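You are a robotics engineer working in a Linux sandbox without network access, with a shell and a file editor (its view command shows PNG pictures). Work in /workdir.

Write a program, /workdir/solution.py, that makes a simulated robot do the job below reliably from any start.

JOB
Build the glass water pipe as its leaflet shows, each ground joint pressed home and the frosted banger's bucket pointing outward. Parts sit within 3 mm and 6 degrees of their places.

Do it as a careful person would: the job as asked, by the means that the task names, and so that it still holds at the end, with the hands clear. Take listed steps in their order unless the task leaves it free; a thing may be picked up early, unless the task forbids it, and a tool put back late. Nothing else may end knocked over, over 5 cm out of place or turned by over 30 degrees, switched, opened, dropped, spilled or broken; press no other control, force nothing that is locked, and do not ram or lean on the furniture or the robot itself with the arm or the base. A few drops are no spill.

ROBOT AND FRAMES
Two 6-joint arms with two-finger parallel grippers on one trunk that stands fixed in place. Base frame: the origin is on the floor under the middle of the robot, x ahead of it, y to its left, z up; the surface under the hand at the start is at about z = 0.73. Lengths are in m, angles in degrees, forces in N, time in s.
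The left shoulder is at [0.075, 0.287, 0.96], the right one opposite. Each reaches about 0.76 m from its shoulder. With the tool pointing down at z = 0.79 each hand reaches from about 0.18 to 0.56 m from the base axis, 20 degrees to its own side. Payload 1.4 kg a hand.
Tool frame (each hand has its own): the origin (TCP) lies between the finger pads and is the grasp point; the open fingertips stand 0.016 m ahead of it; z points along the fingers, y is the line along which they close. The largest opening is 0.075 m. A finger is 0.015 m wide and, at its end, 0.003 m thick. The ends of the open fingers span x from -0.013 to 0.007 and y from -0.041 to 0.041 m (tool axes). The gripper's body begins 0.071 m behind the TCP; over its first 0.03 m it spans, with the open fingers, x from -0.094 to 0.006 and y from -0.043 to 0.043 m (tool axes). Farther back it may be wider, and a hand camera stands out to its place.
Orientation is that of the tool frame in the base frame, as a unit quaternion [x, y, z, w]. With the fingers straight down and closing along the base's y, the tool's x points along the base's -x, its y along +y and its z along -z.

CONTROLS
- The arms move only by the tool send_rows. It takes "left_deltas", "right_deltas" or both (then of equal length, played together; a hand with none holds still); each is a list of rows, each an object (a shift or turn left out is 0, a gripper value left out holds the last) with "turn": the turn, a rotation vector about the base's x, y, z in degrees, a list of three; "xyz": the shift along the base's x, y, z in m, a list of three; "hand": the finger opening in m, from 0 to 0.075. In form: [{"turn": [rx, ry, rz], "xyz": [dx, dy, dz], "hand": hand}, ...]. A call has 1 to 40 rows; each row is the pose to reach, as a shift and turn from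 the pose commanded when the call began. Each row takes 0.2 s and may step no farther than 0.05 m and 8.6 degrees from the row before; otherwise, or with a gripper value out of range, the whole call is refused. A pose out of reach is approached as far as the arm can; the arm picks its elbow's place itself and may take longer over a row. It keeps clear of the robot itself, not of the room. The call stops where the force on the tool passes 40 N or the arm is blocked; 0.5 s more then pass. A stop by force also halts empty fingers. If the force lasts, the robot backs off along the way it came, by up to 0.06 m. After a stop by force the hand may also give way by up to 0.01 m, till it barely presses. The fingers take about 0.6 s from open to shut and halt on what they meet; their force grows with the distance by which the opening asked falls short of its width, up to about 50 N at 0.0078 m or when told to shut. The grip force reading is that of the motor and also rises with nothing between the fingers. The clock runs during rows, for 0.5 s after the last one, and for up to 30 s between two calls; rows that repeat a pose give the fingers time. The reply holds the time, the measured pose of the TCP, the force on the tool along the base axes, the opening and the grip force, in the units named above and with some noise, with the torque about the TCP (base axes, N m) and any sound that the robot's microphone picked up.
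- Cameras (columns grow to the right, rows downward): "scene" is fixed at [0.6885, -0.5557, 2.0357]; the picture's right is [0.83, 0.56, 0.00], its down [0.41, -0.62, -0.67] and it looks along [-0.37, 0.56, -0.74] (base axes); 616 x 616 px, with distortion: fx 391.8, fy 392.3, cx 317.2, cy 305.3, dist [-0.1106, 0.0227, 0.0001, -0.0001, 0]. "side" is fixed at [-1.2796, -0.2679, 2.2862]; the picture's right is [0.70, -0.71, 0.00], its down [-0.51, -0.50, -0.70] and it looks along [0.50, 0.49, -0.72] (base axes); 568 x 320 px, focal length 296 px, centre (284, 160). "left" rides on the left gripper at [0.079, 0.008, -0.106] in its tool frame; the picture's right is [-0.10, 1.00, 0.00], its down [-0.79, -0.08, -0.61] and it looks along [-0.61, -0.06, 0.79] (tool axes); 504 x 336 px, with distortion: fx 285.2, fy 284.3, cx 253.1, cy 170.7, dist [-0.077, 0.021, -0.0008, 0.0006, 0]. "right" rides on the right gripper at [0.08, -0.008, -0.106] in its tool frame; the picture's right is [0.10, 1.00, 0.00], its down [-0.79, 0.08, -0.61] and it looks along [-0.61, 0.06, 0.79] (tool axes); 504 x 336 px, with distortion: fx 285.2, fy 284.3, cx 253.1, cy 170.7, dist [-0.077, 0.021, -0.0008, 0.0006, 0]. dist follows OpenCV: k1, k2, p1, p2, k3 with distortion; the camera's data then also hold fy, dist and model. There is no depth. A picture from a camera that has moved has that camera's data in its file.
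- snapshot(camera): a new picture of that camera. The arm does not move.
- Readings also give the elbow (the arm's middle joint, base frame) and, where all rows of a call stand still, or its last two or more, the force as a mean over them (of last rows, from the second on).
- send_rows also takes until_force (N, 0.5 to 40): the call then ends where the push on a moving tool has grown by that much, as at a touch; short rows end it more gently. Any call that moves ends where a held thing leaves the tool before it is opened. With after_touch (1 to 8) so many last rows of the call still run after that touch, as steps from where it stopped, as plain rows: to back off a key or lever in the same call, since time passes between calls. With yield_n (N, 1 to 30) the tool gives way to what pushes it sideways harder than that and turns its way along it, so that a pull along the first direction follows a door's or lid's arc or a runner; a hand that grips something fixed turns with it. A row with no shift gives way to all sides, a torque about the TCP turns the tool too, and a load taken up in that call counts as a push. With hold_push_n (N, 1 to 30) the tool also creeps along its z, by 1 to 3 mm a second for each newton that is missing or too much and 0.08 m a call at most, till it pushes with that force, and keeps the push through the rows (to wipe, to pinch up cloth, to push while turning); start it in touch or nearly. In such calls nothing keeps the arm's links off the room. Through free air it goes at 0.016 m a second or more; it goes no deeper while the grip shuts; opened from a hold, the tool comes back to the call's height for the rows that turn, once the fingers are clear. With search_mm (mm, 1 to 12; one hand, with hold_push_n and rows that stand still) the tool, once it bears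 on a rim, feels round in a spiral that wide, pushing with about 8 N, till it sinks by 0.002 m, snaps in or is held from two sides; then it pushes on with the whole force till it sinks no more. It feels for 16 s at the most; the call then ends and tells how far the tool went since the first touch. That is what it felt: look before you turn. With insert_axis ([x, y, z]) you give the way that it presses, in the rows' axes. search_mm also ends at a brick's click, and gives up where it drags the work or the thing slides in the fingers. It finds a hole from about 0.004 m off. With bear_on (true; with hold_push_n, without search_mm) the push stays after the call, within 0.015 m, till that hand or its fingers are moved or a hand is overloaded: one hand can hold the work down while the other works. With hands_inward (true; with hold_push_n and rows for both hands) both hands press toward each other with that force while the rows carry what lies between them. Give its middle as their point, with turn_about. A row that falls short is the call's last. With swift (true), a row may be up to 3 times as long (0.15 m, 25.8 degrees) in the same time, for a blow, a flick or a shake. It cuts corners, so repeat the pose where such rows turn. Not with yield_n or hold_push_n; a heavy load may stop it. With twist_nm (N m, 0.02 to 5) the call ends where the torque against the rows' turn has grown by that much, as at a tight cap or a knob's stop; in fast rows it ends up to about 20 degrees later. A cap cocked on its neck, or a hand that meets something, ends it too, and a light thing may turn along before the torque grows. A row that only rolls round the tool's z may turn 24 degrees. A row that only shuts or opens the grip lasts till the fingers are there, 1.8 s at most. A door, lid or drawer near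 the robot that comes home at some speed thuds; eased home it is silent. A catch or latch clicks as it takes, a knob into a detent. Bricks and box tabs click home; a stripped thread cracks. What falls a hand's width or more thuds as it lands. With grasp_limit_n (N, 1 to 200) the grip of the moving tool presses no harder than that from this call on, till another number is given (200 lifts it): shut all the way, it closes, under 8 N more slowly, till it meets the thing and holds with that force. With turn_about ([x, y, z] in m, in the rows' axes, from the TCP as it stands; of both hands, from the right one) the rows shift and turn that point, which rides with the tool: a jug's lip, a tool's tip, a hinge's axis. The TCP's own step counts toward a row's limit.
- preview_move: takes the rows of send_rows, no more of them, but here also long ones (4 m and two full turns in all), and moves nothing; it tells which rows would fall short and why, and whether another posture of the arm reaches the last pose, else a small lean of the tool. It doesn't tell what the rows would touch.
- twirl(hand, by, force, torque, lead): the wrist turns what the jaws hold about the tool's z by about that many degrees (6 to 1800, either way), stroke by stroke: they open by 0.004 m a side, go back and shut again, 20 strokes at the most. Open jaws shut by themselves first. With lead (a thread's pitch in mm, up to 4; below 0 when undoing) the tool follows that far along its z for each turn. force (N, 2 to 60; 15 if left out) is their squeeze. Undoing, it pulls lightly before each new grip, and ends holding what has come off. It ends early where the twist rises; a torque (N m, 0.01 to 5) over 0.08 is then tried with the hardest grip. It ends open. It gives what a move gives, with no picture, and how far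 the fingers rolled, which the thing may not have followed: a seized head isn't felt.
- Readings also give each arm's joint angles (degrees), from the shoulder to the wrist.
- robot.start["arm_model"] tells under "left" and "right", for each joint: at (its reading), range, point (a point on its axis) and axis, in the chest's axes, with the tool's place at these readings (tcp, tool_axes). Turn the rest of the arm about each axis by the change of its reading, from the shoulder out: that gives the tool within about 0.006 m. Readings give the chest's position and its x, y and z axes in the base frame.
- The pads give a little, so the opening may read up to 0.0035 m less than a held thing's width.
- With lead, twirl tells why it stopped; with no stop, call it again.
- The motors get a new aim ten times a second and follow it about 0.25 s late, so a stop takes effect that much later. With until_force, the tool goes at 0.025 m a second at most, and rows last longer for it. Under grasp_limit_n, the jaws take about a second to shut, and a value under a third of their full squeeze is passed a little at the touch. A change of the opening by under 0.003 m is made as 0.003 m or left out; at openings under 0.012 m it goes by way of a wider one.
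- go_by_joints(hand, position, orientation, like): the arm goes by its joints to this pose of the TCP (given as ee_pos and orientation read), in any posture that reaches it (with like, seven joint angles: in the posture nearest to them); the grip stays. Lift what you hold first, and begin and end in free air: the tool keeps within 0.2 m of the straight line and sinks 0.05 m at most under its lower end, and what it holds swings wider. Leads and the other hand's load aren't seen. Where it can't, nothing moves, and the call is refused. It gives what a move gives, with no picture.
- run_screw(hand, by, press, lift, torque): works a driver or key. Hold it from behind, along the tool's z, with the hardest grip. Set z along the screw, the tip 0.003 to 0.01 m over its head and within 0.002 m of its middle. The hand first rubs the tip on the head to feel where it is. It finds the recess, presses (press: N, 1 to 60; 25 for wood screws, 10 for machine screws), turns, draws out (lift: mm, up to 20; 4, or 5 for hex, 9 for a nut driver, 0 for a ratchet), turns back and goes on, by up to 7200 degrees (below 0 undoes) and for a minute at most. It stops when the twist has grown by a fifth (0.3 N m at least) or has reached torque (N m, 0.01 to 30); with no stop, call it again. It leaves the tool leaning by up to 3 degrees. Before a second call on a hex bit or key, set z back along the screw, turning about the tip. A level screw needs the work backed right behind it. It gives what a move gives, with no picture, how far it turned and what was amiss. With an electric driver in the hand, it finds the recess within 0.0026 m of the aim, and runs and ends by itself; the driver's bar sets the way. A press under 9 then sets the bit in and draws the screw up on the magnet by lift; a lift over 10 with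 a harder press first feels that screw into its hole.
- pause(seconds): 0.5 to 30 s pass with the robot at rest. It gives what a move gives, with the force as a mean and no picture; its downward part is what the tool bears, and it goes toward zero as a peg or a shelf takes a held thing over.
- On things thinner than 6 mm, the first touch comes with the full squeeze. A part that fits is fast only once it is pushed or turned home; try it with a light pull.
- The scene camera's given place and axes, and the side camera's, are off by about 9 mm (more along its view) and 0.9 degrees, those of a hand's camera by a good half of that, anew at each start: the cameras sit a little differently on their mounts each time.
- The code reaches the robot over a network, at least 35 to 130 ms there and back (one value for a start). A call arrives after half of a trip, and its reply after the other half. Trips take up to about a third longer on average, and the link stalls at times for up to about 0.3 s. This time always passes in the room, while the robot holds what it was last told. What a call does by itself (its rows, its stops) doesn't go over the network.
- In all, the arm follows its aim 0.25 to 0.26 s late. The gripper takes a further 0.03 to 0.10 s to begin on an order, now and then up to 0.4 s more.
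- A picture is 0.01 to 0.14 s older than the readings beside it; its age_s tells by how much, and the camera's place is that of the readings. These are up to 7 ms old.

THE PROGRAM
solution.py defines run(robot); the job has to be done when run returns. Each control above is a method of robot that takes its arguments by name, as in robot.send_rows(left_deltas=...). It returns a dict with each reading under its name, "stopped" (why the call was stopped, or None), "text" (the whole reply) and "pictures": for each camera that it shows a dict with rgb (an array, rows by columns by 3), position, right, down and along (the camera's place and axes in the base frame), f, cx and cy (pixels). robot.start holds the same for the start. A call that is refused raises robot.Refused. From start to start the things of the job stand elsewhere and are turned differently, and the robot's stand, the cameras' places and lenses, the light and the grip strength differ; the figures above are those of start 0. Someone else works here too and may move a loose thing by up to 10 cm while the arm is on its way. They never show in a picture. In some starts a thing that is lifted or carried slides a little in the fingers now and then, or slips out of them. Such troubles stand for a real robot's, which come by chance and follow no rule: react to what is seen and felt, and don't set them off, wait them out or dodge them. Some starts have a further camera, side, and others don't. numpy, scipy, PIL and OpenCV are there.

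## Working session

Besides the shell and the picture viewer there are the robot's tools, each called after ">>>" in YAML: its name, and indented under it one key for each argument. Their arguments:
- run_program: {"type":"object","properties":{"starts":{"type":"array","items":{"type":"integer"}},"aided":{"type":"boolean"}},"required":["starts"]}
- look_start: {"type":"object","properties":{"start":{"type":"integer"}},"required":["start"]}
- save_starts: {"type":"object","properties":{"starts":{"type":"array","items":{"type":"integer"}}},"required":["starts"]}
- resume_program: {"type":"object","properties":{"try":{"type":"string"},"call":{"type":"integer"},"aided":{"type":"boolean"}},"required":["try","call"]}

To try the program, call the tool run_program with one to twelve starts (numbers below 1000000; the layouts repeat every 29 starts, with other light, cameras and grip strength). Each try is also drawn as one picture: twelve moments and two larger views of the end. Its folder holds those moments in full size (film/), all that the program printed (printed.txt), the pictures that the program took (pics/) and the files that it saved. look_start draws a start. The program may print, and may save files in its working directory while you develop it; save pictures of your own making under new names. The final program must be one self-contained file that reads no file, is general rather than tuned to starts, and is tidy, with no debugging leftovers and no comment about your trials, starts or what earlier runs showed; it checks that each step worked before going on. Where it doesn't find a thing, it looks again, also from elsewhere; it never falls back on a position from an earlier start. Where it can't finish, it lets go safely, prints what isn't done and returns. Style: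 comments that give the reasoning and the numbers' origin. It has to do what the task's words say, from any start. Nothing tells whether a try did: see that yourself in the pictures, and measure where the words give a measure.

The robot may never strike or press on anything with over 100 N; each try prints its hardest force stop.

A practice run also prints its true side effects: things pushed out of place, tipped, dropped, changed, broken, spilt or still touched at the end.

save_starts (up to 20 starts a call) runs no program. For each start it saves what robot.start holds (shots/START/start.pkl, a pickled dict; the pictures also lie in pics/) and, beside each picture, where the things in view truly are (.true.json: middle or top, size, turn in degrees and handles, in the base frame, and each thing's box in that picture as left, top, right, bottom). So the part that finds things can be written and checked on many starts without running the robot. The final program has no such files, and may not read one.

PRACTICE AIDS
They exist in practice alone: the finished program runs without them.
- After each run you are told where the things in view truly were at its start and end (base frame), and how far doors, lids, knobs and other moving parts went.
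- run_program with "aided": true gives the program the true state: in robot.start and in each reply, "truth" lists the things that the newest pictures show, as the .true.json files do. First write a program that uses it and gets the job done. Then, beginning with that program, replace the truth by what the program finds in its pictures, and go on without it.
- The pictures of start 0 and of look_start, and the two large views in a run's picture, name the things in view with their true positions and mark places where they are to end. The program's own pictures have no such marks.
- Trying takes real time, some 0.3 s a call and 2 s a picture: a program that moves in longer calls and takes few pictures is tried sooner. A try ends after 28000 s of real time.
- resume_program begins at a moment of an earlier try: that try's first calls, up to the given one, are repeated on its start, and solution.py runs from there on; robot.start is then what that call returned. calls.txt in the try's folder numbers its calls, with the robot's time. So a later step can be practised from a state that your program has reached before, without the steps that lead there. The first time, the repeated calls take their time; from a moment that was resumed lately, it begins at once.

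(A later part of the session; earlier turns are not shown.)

View /tmp/a.png

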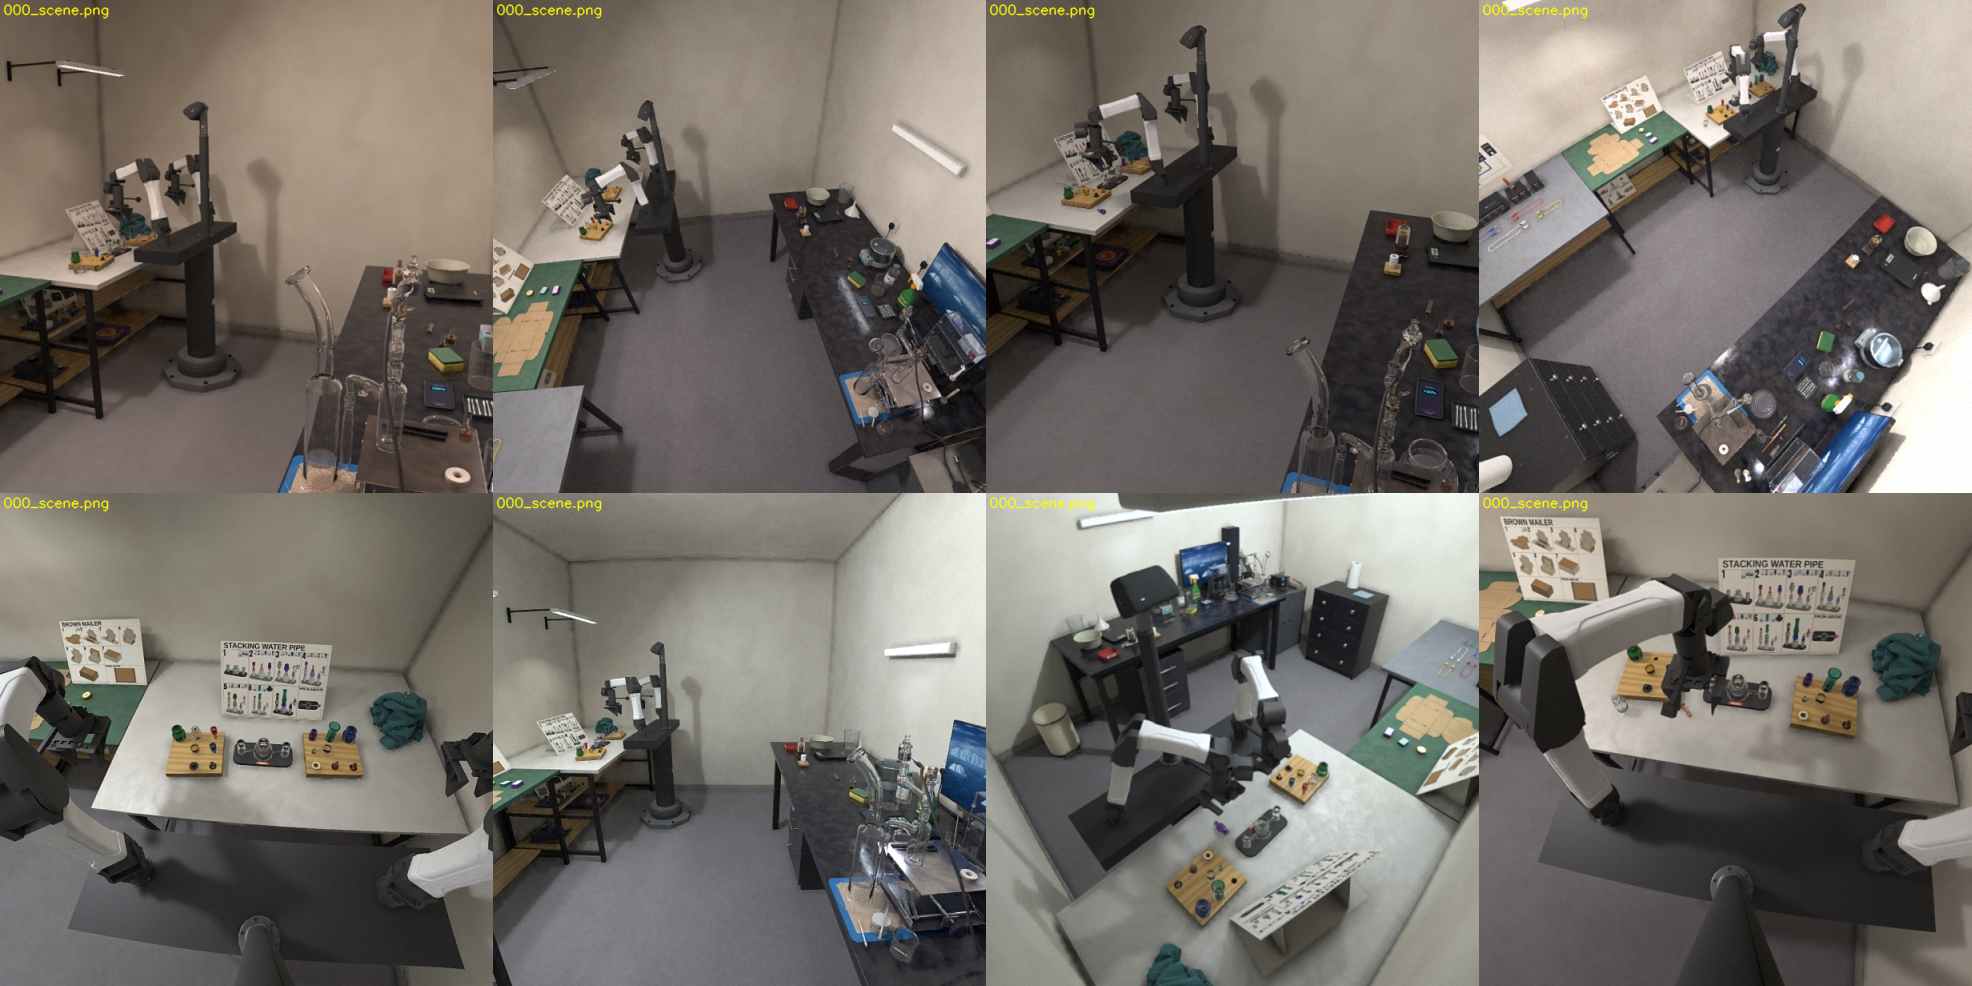

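```bash
cd /workdir; cat > /tmp/b.py <<'E'
import pickle,cv2,numpy as np,json
from mont import mont
ims=[]
for s in (10,19):
  st=pickle.load(open(f'shots/{s}/start.pkl','rb'));p=st['pictures']['scene'];R=np.c_[p['right'],p['down'],p['along']];c=np.array(p['position'])
  K=np.array([[p['f'],0,p['cx']],[0,p.get('fy',p['f']),p['cy']],[0,0,1]]);D=np.array(p.get('dist',[0]*5),float)
  for z in (.73,.9):
    x,y=np.meshgrid(np.arange(1.0,-.3,-.002),np.arange(.8,-.8,-.002),indexing='ij');P=(np.stack([x,y,z+0*x],-1)-c)@R
    uv=cv2.projectPoints(P.reshape(-1,3),np.zeros(3),np.zeros(3),K,D)[0].reshape(x.shape+(2,)).astype('f')
    im=cv2.remap(p['rgb'][...,::-1].copy(),uv[...,0],uv[...,1],1)
    for v in np.arange(-.2,1,.1): r=int((1-v)/.002);cv2.line(im,(0,r),(800,r),(0,255,255),1);cv2.putText(im,'%.1f'%v,(0,r),0,.5,(0,0,255))
    for v in np.arange(-.7,.8,.1): r=int((.8-v)/.002);cv2.line(im,(r,0),(r,8),(0,255,255),1);cv2.putText(im,'%.1f'%v,(r,20),0,.4,(0,0,255))
    ims.append(im)
  print([t['centre'] for t in json.load(open(f'shots/{s}/pics/000_scene.true.json'))['things'] if 'base' in t['name']])
mont(ims,2)
E
python3 /tmp/b.py
```

```text
[]
[[0.398, 0.07, 0.772]]
```

View /tmp/a.png

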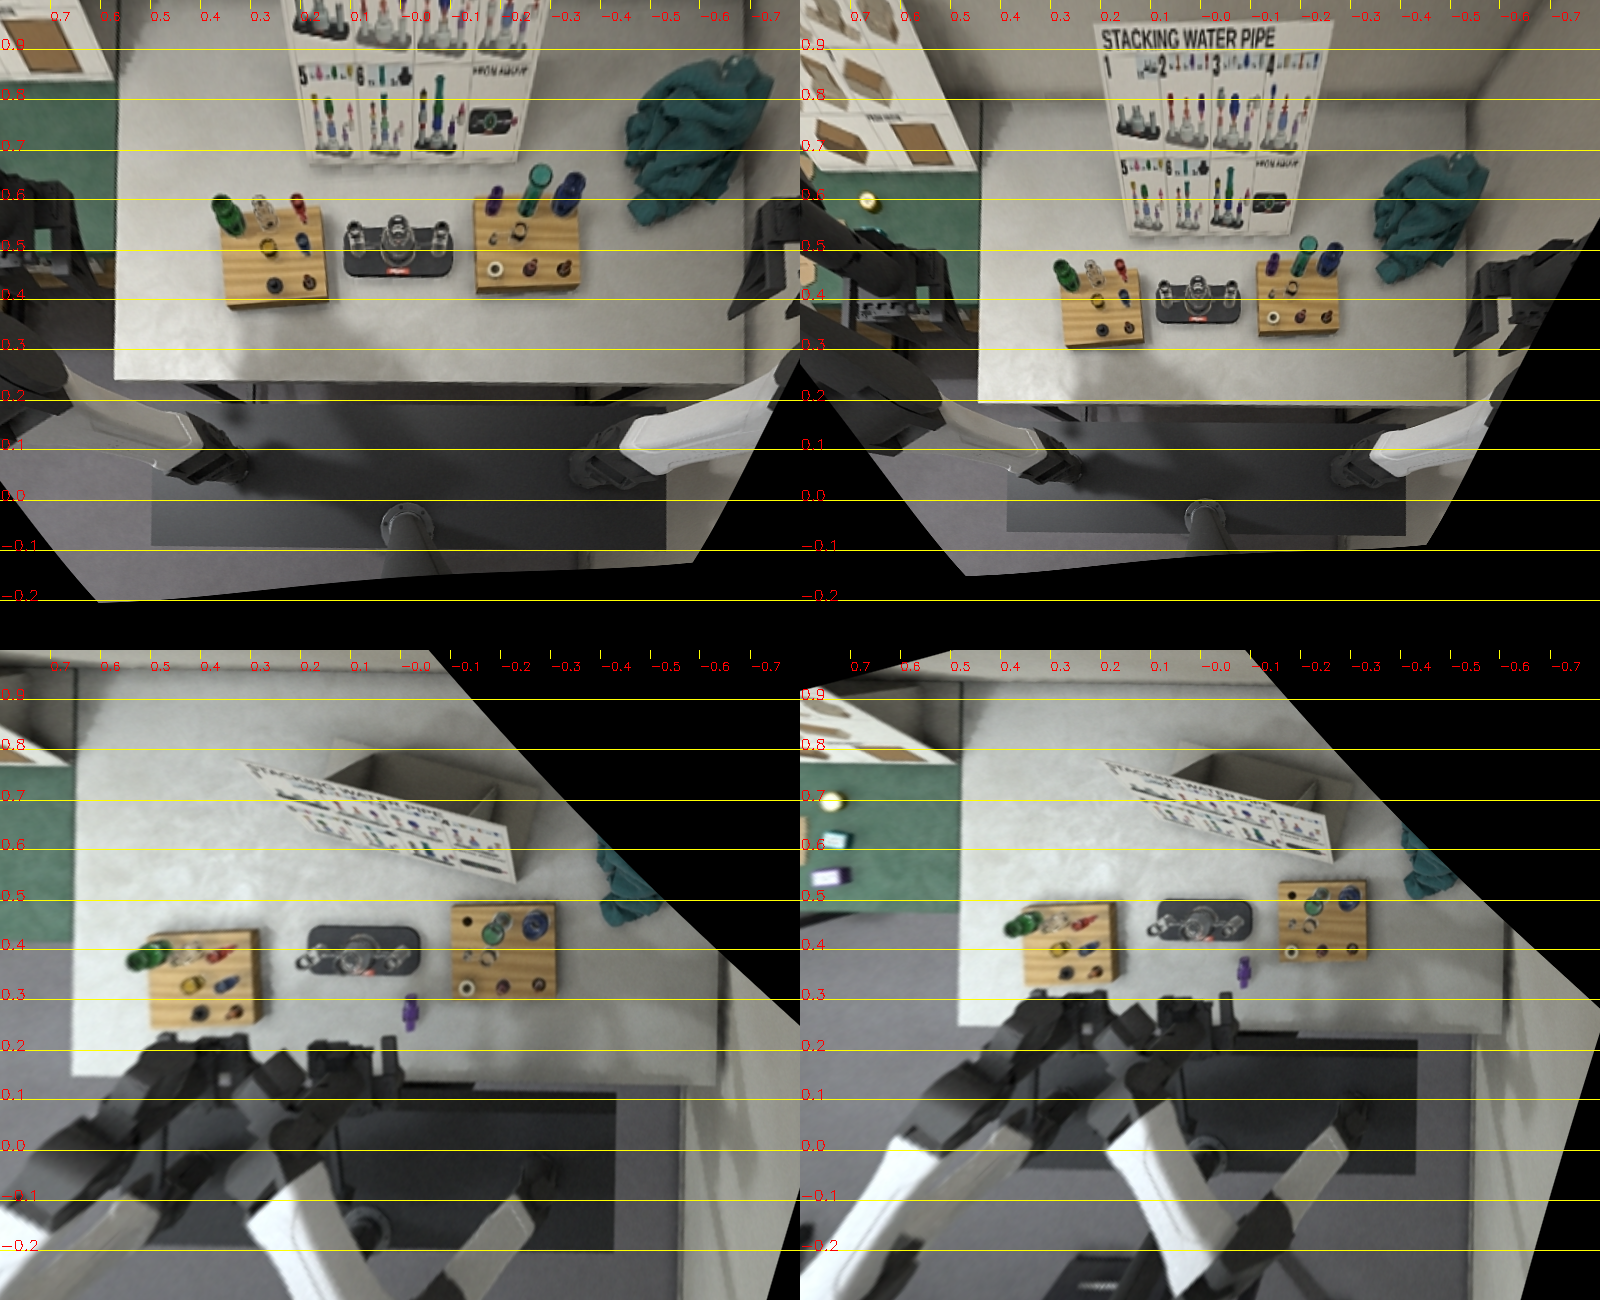

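```bash
cd /workdir; python3 - <<'E'
p='src/30_solids.py';s=open(p).read()
s=s.replace('''    def outline(self, eye, spacing):
        """Points that may lie on the outline, with''','''    def skin(self):
        """Rings of points over the surface, some 10 mm apart, one of each ring on the x axis."""
        way = np.r_[0, np.cumsum(np.hypot(np.diff(self.z), np.diff(self.r)))]
        stops = np.unique(np.concatenate([np.linspace(a, b, 2 + int((b - a) / 0.012)) for a, b in zip(way, way[1:])]))
        stops, angles = combinations(stops, np.arange(8) * np.pi / 4)
        r = np.interp(stops, way, self.r)
        return np.c_[r * np.cos(angles), r * np.sin(angles), np.interp(stops, way, self.z)]

    def outline(self, eye, spacing):
        """Points that may lie on the outline, with''')
s=s.replace('''    def outline(self, eye, spacing):
        facing =''','''    def skin(self):
        return self.corners

    def outline(self, eye, spacing):
        facing =''')
s=s.replace("np.linalg.norm(self.corners - self.middle, axis=1).max()","length(self.corners - self.middle).max()")
s=s.replace("np.ceil(np.linalg.norm(along, axis=1) / spacing)","np.ceil(length(along) / spacing)")
s=s.replace('''    length = np.linalg.norm(end - start)
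    return Lathe(look, [(0, radius), (length, radius)], frame(start * MM, swing(UP, (end - start) / length)))''','''    return Lathe(look, [(0, radius), (length(end - start), radius)], frame(start * MM, swing(UP, unit(end - start))))''')
a=s.index('def clearance_from')
s=s[:a]+'''def clearance_from(solids, pose, points, enough=0.08):
    """Distance of each point from these solids, which stand at pose, not counted beyond enough."""
    nearest, squares = np.full(len(points), enough), np.einsum("ij,ij->i", points, points)
    for solid in solids:
        place = pose @ solid.pose
        middle = carry(place, solid.middle)
        near = np.flatnonzero(squares - points @ (2 * middle) < (solid.radius + enough) ** 2 - middle @ middle)
        if len(near):
            nearest[near] = np.minimum(nearest[near], solid.clearance(carry(inverse(place), points[near])))
    return nearest


'''
open(p,'w').write(s)

p='src/40_kit.py';s=open(p).read()
s=s.replace('''(BACKGROUND, ROBOT, BAMBOO, PLATE, CLEAR, RED, BLUE, GREEN, TEAL, PURPLE, AMBER, YELLOW, PINK, BLACK, IVORY,
 LEAFLET) = range(16)''','''(OTHER, PAPER, BAMBOO, PLATE, CLEAR, RED, BLUE, GREEN, TEAL, PURPLE, AMBER, YELLOW, PINK, BLACK, IVORY) = range(15)''')
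s=s.replace('''BASE = [Block''','''LEAFLET = [Block(PAPER, [(x, side * y, z) for x, y, z in ((-96, 210, 0), (30, 210, 265), (96, 150, 0)) for side in (-1, 1)])]
BASE = [Block''')
s=s.replace('''

def slot_pose''','''# the part that takes it, where its foot then is in that part's frame, how deep it is in the socket
SEATS = {"first diffuser": ("base", (0, 0, 57), 28), "reclaim catcher": ("base", (0, -80, 57), 21),
         "long downstem": ("base", (0, 80, 22), 56), "blue chamber": ("base", (0, 0, 64), 21),
         "frosted banger": ("reclaim catcher", (0, 0, 46), 21), "small ash catcher": ("long downstem", (0, 0, 60), 21),
         "second diffuser": ("blue chamber", (0, 0, 53), 28), "banger liner": ("frosted banger", (0, -46, 29), 25),
         "short downstem": ("small ash catcher", (0, 0, 40), 40), "green chamber": ("blue chamber", (0, 0, 60), 21),
         "bubble cap": ("banger liner", (0, 0, 29), 8), "round bowl": ("short downstem", (0, 0, 44), 21),
         "bowl lid": ("round bowl", (0, 0, 41), 8), "straight mouthpiece": ("green chamber", (0, 0, 60.5), 21)}
# The leaflet's steps 2 to 6. Within a step the order is free; this one leaves the hand most room.
STEPS = [list(SEATS)[first:first + 3] for first in range(0, len(SEATS), 3)]
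# These lie loose in their sockets; all other joints are ground cones that snap home.
DROP_IN = {"first diffuser", "second diffuser", "banger liner", "bubble cap", "bowl lid"}


def slot_pose''')
open(p,'w').write(s)

p='src/50_world.py';s=open(p).read()
a=s.index('FINGERS = {');b=s.index('# ----------------------------------------------------------------------------- what is where')
s=s[:a].replace('FINGER = [[','FINGER = [[')+'''FINGERS = {sign: [Block(OTHER, np.array(piece) * (1, sign, 1)) for piece in FINGER] for sign in (-1, 1)}
HAND_BODY = [box(OTHER, (-94, 7), (-43, 43), (-92, -71)), rod(OTHER, (-44, 0, -92), (-44, 0, -200), 33)]
HAND_CAMERA = [box(OTHER, (0, 70), (-8, 8), (-130, -115)), box(OTHER, (65, 105), (-26, 26), (-135, -100))]
LINKS = [[rod(OTHER, (0, 0, -25), (0, 0, reach / MM + 25), 38)] for reach in (UPPER_ARM, FOREARM, WRIST_LINK)]
PLATFORM = [box(OTHER, (-80, 160), (-410, 410), (820, 910))]


def hand_spheres():
    """The gripper as spheres in the tool's frame: middles when shut, radii, and the way (along y) that each opens."""
    z, far, thick = np.array(FINGER_SECTIONS[::-1]).T
    spheres = []
    for at in np.r_[15.5, 11, 5, -2, -9, -17, -27, -38, -50, -62]:
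        edge, wall = np.interp(at, z, far) - 1, np.interp(at, z, thick) + 0.5
        spheres += [(x, sign * y, at, 0, sign) for x in np.linspace(8, edge, 2 + int((8 - edge) / 13))
                    for y in (0, wall) for sign in (-1, 1)]
    spheres += [(x, y, -82, 14, 0) for x in np.linspace(-84, -3, 5) for y in np.linspace(-36, 36, 4)]
    spheres += [(-44, 0, at, 40, 0) for at in (-115, -140, -166)]
    spheres += [(x, 0, -122, 10, 0) for x in (10, 35, 60)] + [(85, y, -114, 21, 0) for y in (-8, 8)]
    spheres = np.array(spheres)
    return spheres[:, :3] * MM, spheres[:, 3] * MM, spheres[:, 4]


HAND_POINTS, HAND_RADII, HAND_OPENS = hand_spheres()


def hand_points(poses, opening):
    """The spheres' middles for a stack of tool poses, with one opening or one for each."""
    spread = np.multiply.outer(opening / 2, HAND_OPENS)[..., None] * poses[:, None, :3, 1]
    return carry(poses, HAND_POINTS) + spread


'''+s[b:]
s=s.replace('''        self.parent, self.local = None, None

''','''        self.parent, self.local = None, None
        self.round = len(solids) == 1 and isinstance(solids[0], Lathe)
        self.skin = np.concatenate([carry(solid.pose, solid.skin()) for solid in solids])
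        self.middle = (self.skin.min(0) + self.skin.max(0)) / 2

''',1)
s=s.replace('''    def sensitivity(self, size):
        """How the body''','''    @property
    def centre(self):
        return carry(self.pose, self.middle)

    def sensitivity(self, size):
        """How the body''')
s=s.replace('''    def reading_at(self, pose):
        """What the arm reads when its tool truly is at pose."""
        q = joints_for(self.side, pose)
        return forward(self.side, q - self.slack(gravity_torques(*forward(self.side, q))))[0]
''','''    def reading_at(self, pose):
        """The joint angles that the arm reads when its tool truly is at pose."""
        q = joints_for(self.side, pose)
        return q - self.slack(gravity_torques(*forward(self.side, q)))

    def hand(self):
        """The gripper as groups of solids with their poses."""
        fingers = [(FINGERS[sign], self.pose @ frame((0, sign * self.opening / 2, 0))) for sign in (-1, 1)]
        return fingers + [(HAND_BODY, self.pose)]

    def whole(self):
        links = [(solids, frame(a, swing(UP, unit(b - a)))) for solids, a, b in zip(LINKS, self.points[1:], self.points[2:])]
        return self.hand() + [(HAND_CAMERA, self.pose)] + links
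''')
s=s.replace('int(np.clip(np.linalg.norm(b - a)','int(np.clip(length(b - a)')
s=s.replace('''"left rack": RACK, "right rack": RACK})''','''"left rack": RACK, "right rack": RACK, "leaflet": LEAFLET})''')
s=s.replace('''    def screens(self):
        """Everything that can hide an outline, as (owner, solids, pose)."""
        out = [(body, body.solids, body.pose) for body in self.known_bodies()]
        for arm in self.arms.values():
            out += [(arm, solids, arm.pose @ place) for solids, place in hand_solids(arm.side, arm.opening)]
        return out
''','''    def screens(self, arm):
        """Everything that can hide a thing from this arm's camera, as (owner, solids, pose)."""
        other = self.arms[-arm.side]
        return ([(body, body.solids, body.pose) for body in self.known_bodies()]
                + [(arm, *group) for group in arm.hand()] + [(other, *group) for group in other.whole()])
''')
s=s.replace("max(np.linalg.norm(ahead), 0.08)","max(length(ahead), 0.08)").replace("np.tile(np.linalg.norm(found[:, :3] - eye, axis=1), 2)","np.tile(length(found[:, :3] - eye), 2)")
s=s.replace("np.full(len(points), ROBOT)","np.full(len(points), OTHER)")
s=s.replace('''            screens, terms = self.screens(), {}
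            for view, bodies in sightings:
''','''            terms = {}
            for view, bodies in sightings:
                screens = self.screens(view.arm)
''')
open(p,'w').write(s)
E
cat > src/55_plan.py <<'E'
# ----------------------------------------------------------------------------- planning

BACK_OFF = 0.05      # along the fingers, which takes their tips clear of any part
SPARE = 0.018        # by which the fingers open wider than the part
PARK = {side: frame((0.30, 0.33 * side, 1.02), tool_axes(0.0, 25 * DEG)) for side in (1, -1)}


class Grips:
    """The ways to hold a part: tool poses in its frame, with width, worth and the push that each may give.

    The fingers close across one of its cylinders, pitched by any angle to the cylinder's axis."""

    def __init__(self, part):
        poses, widths, worths, pushes = [], [], [], []
        for solid in part.solids:
            for z0, z1, r0, slope in zip(solid.z0, solid.z1, solid.r0, solid.slope):
                in_socket = solid is part.solids[0] and z0 < (SEATS[part.name][2] - 0.1) * MM
                if in_socket or abs(slope) > 0.05 or z1 - z0 < (5 if part.round else 9) * MM:
                    continue
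                height, depth, pitch, spin = combinations(
                    np.linspace(z0 + 2 * MM, z1 - 2 * MM, 4), np.array([0, 6, 11]) * MM,
                    np.arange(-135, 130, 10) * DEG, [0.0] if part.round else np.arange(24) * 15 * DEG)
                tools = frame(np.outer(height, UP), tool_axes(spin, pitch)) @ frame(np.outer(-depth, UP))
                contact = self.contact(tools, z0, z1)
                width, tools = 2 * max(r0, r0 + slope * (z1 - z0)), solid.pose @ tools
                good = contact > 4 * MM
                # No wider piece of the part may come between the fingers, even 2 mm off the aim.
                for miss in (-2 * MM, 2 * MM):
                    points = hand_points(shifted(tools[good], miss * solid.pose[:3, 2]), width + 1 * MM)
                    room = clearance_from(part.solids, frame(), points.reshape(-1, 3), 0.045)
                    good[good] = (room.reshape(points.shape[:2]) > HAND_RADII).all(1)
                # A push beside the joint pries at it, and from about 1 N m on tips the base.
                lever = length(carry(tools[good], (0, 0, 0))[:, :2] - 0) * 0 + length(
                    carry(solid.pose, np.outer(height[good], UP))[:, :2])
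                poses += [tools[good]]
                widths += [np.full(good.sum(), width)]
                worths += [np.minimum(contact[good] / (14 * MM), 1) - 15 * depth[good] - 6 * lever]
                pushes += [np.minimum(0.75 / np.maximum(lever, 1e-3), 30)]
        self.poses, self.widths, self.worths, self.pushes = map(np.concatenate, (poses, widths, worths, pushes))

    @staticmethod
    def contact(tools, z0, z1):
        """Length of the cylinder's axis that lies on the pads, 2 mm inside the fingers' edges."""
        x, _, z = np.moveaxis(carry(inverse(tools), np.outer(np.linspace(z0, z1, 24), UP)), -1, 0) / MM
        at, far, _ = np.array(FINGER_SECTIONS[::-1]).T
        return ((abs(z - 0.5) < 12.5) & (x < 6) & (x > np.interp(z, at, far) + 2)).mean(1) * (z1 - z0)


def rest_poses(part):
    """How a part can rest on a level top: its poses with the middle over the origin, the steadiest first."""
    normals = -ConvexHull(part.skin).equations[:, :3]
    if part.round:
        outline = np.c_[np.hypot(*part.skin[:, :2].T), part.skin[:, 2]]
        flat = -ConvexHull(np.r_[outline, outline * (-1, 1)]).equations
        normals = np.c_[abs(flat[:, 0]), 0 * flat[:, 0], flat[:, 1]]
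    heights = ((part.skin.mean(0) - part.skin) @ normals.T).max(0)
    kept = []
    for k in np.argsort(heights):
        near = angle_between(normals, normals[k]) < 25 * DEG
        if heights[k] < heights[near].min() + 1 * MM and all(angle_between(normals[k], n) > 12 * DEG for n in kept):
            kept.append(normals[k])
    axes = np.array([swing(normal, UP) for normal in kept])
    return frame(np.c_[-(axes @ part.middle)[:, :2], -(part.skin @ axes[:, 2].T).min(0)], axes)


class Planner:
    """Finds grips, viewpoints and ways for the arms that keep clear of everything known."""

    def __init__(self, world):
        self.world = world
        self.grips = {name: Grips(world.bodies[name]) for name in SEATS}

    def room(self, arm, poses, opening, ignore=(), close=(), other_arm=True):
        """Clearance of the arm and its load at each tool pose. The fingertips may come
        6 mm nearer to the table and to the bodies in close, since a touch there is harmless."""
        world = self.world
        joints = forward(arm.side, joints_for(arm.side, poses))[1]
        forearm = np.stack([joints[:, 3] + share * (joints[:, 2] - joints[:, 3]) for share in (0, 0.25, 0.5)], 1)
        loads = [body for body in world.known_bodies() if body.parent is arm]
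        points = np.concatenate([hand_points(poses, opening), forearm]
                                + [carry(poses @ body.local, body.skin) for body in loads], 1)
        radii, leeway = np.zeros((2, points.shape[1]))
        radii[:len(HAND_RADII) + 3] = np.r_[HAND_RADII, [0.05] * 3]
        leeway[np.flatnonzero(HAND_POINTS[:, 2] > -0.02)] = 6 * MM
        room, flat = points[..., 2] - TABLE_Z + leeway, points.reshape(-1, 3)
        # The leaflet and the robot are known less well than the glass, so they get a wider berth.
        things = [(body.solids, body.pose, leeway if body in close else -0.01 if body.solids is LEAFLET else 0)
                  for body in world.known_bodies() if body not in ignore and body not in loads]
        things += [(PLATFORM, frame(), -0.005)]
        things += [(*group, -0.015) for group in world.arms[-arm.side].whole() if other_arm]
        for solids, pose, allowance in things:
            room = np.minimum(room, clearance_from(solids, pose, flat, 0.1).reshape(room.shape) + allowance)
        if world.base.known:
            room = np.minimum(room, BENCH_HALF_WIDTH - abs(points[..., 1] - world.base.pose[1, 3]))
        return (room - radii).min(1)

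    def merit(self, arm, poses, widths, lift, part, close):
        """How good each tool pose is for closing on the part or letting it go; -inf where it will not do."""
        q = joints_for(arm.side, poses)
        margin = np.minimum.reduce([joint_margin(q)] + [
            joint_margin(joints_for(arm.side, pose)) for pose in (shifted(poses, lift * UP), backed_off(poses))])
        room = np.where((margin > 4 * DEG) & (abs(poses[:, 2, 1]) < 0.3) & (poses[:, 2, 2] < 0.1), 1.0, -1.0)
        for tools, opening in ((poses, widths + SPARE), (poses, widths), (backed_off(poses), widths + SPARE)):
            for batch in np.array_split(np.flatnonzero(room > 2 * MM), 1 + (room > 2 * MM).sum() // 500):
                if len(batch):
                    room[batch] = np.minimum(room[batch], self.room(arm, tools[batch], opening[batch], [part], close, False))
        merit = (np.minimum(room / (10 * MM), 1) + np.minimum(margin / (12 * DEG), 1) - abs(poses[:, 2, 1])
                 - 0.1 * abs(q[:, 5]) - 0.1 * abs(q[:, 4] - np.pi / 2))
        return np.where(room > 2 * MM, merit, -np.inf)

    def best_spins(self, arm, part, pose, lift, close, among=slice(None)):
        """For each grip on the part at this pose: its merit, and the part's pose spun to suit it."""
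        grips = self.grips[part.name]
        poses = pose[None]
        if part.round:
            axis = pose[:3, 2]
            poses = frame(pose[:3, 3], swing(UP, axis)) @ upright((0, 0, 0), heading(axis) + np.arange(24) * 15 * DEG)
        tools = poses @ grips.poses[among, None]
        merit = self.merit(arm, tools.reshape(-1, 4, 4), np.repeat(grips.widths[among], len(poses)), lift, part, close)
        merit = merit.reshape(tools.shape[:2])
        return merit.max(1), poses[merit.argmax(1)]


def backed_off(pose, by=BACK_OFF):
    return shifted(pose, -by * pose[..., :3, 2])


E
python3 - <<'E'
p='/workdir/src/55_plan.py';s=open(p).read()
s=s.replace('''lever = length(carry(tools[good], (0, 0, 0))[:, :2] - 0) * 0 + length(
                    carry(solid.pose, np.outer(height[good], UP))[:, :2])''','''lever = length(carry(solid.pose, np.outer(height[good], UP))[:, :2])''')
open(p,'w').write(s)
p='/workdir/src/40_kit.py';s=open(p).read()
s=s.replace("TABLE_Z = 0.73\n","TABLE_Z = 0.73\nBENCH_HALF_WIDTH = 0.66\n")
open(p,'w').write(s)
E
cat > /tmp/b.py <<'E'
import glob,time
exec(compile(''.join(open(f).read() for f in sorted(glob.glob('/workdir/src/[0-5]*.py'))),'lib','exec'))
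w=World();t=time.time();P=Planner(w);print(time.time()-t,len(HAND_POINTS))
for n,g in P.grips.items():
    b=w.bodies[n];r=rest_poses(b)
    print(n,len(g.poses),len(b.skin),np.unique(g.widths.round(4),return_counts=True),g.worths.max().round(2),'rest',np.round(np.arccos(r[:,2,2])/DEG),np.round(carry(r,b.middle)[:,2]*1e3))
E
python3 /tmp/b.py
```

```text
1.7154178619384766 220
first diffuser 288 72 (array([0.012]), array([288])) 1.0 rest [ 99.   0. 180.] [10. 24. 24.]
reclaim catcher 434 72 (array([0.022, 0.03 ]), array([110, 324])) 1.0 rest [ 90.   0. 180.] [15. 34. 34.]
long downstem 324 88 (array([0.0234]), array([324])) 1.0 rest [ 84. 180.   0.] [10. 41. 41.]
blue chamber 443 88 (array([0.037, 0.048]), array([119, 324])) 1.0 rest [ 90. 180.   0.] [24. 41. 41.]
frosted banger 3322 144 (array([0.009, 0.03 ]), array([  96, 3226])) 0.93 rest [109. 109.  90.  90. 148. 148. 161. 161. 114. 114.  42.  42.  90.  90.
  24.  24.  90.  90.] [16. 16. 13. 13. 24. 24. 24. 24. 28. 28. 18. 18. 22. 22. 18. 18. 33. 33.]
small ash catcher 429 80 (array([0.025, 0.038]), array([105, 324])) 1.0 rest [ 90.  59.   0. 180.] [19. 26. 40. 40.]
second diffuser 288 72 (array([0.012]), array([288])) 1.0 rest [ 99.   0. 180.] [10. 24. 24.]
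banger liner 320 56 (array([0.03]), array([320])) 0.86 rest [ 80. 180.   0.] [14. 19. 19.]
short downstem 324 80 (array([0.0234]), array([324])) 1.0 rest [ 82. 180.   0.] [11. 33. 33.]
green chamber 443 88 (array([0.037, 0.048]), array([119, 324])) 1.0 rest [ 90. 180.   0.] [24. 41. 41.]
bubble cap 366 64 (array([0.012, 0.027]), array([ 42, 324])) 0.64 rest [108.  51.   0. 180.] [12. 18. 20. 20.]
round bowl 324 56 (array([0.032]), array([324])) 1.0 rest [ 72. 180.   0.] [13. 25. 25.]
bowl lid 29 56 (array([0.0134]), array([29])) 0.58 rest [  0. 122. 180.  53.  90.] [14. 13. 14. 16. 16.]
straight mouthpiece 381 96 (array([0.0316, 0.04  ]), array([ 65, 316])) 1.0 rest [ 89.   0. 180.] [19. 50. 50.]
```

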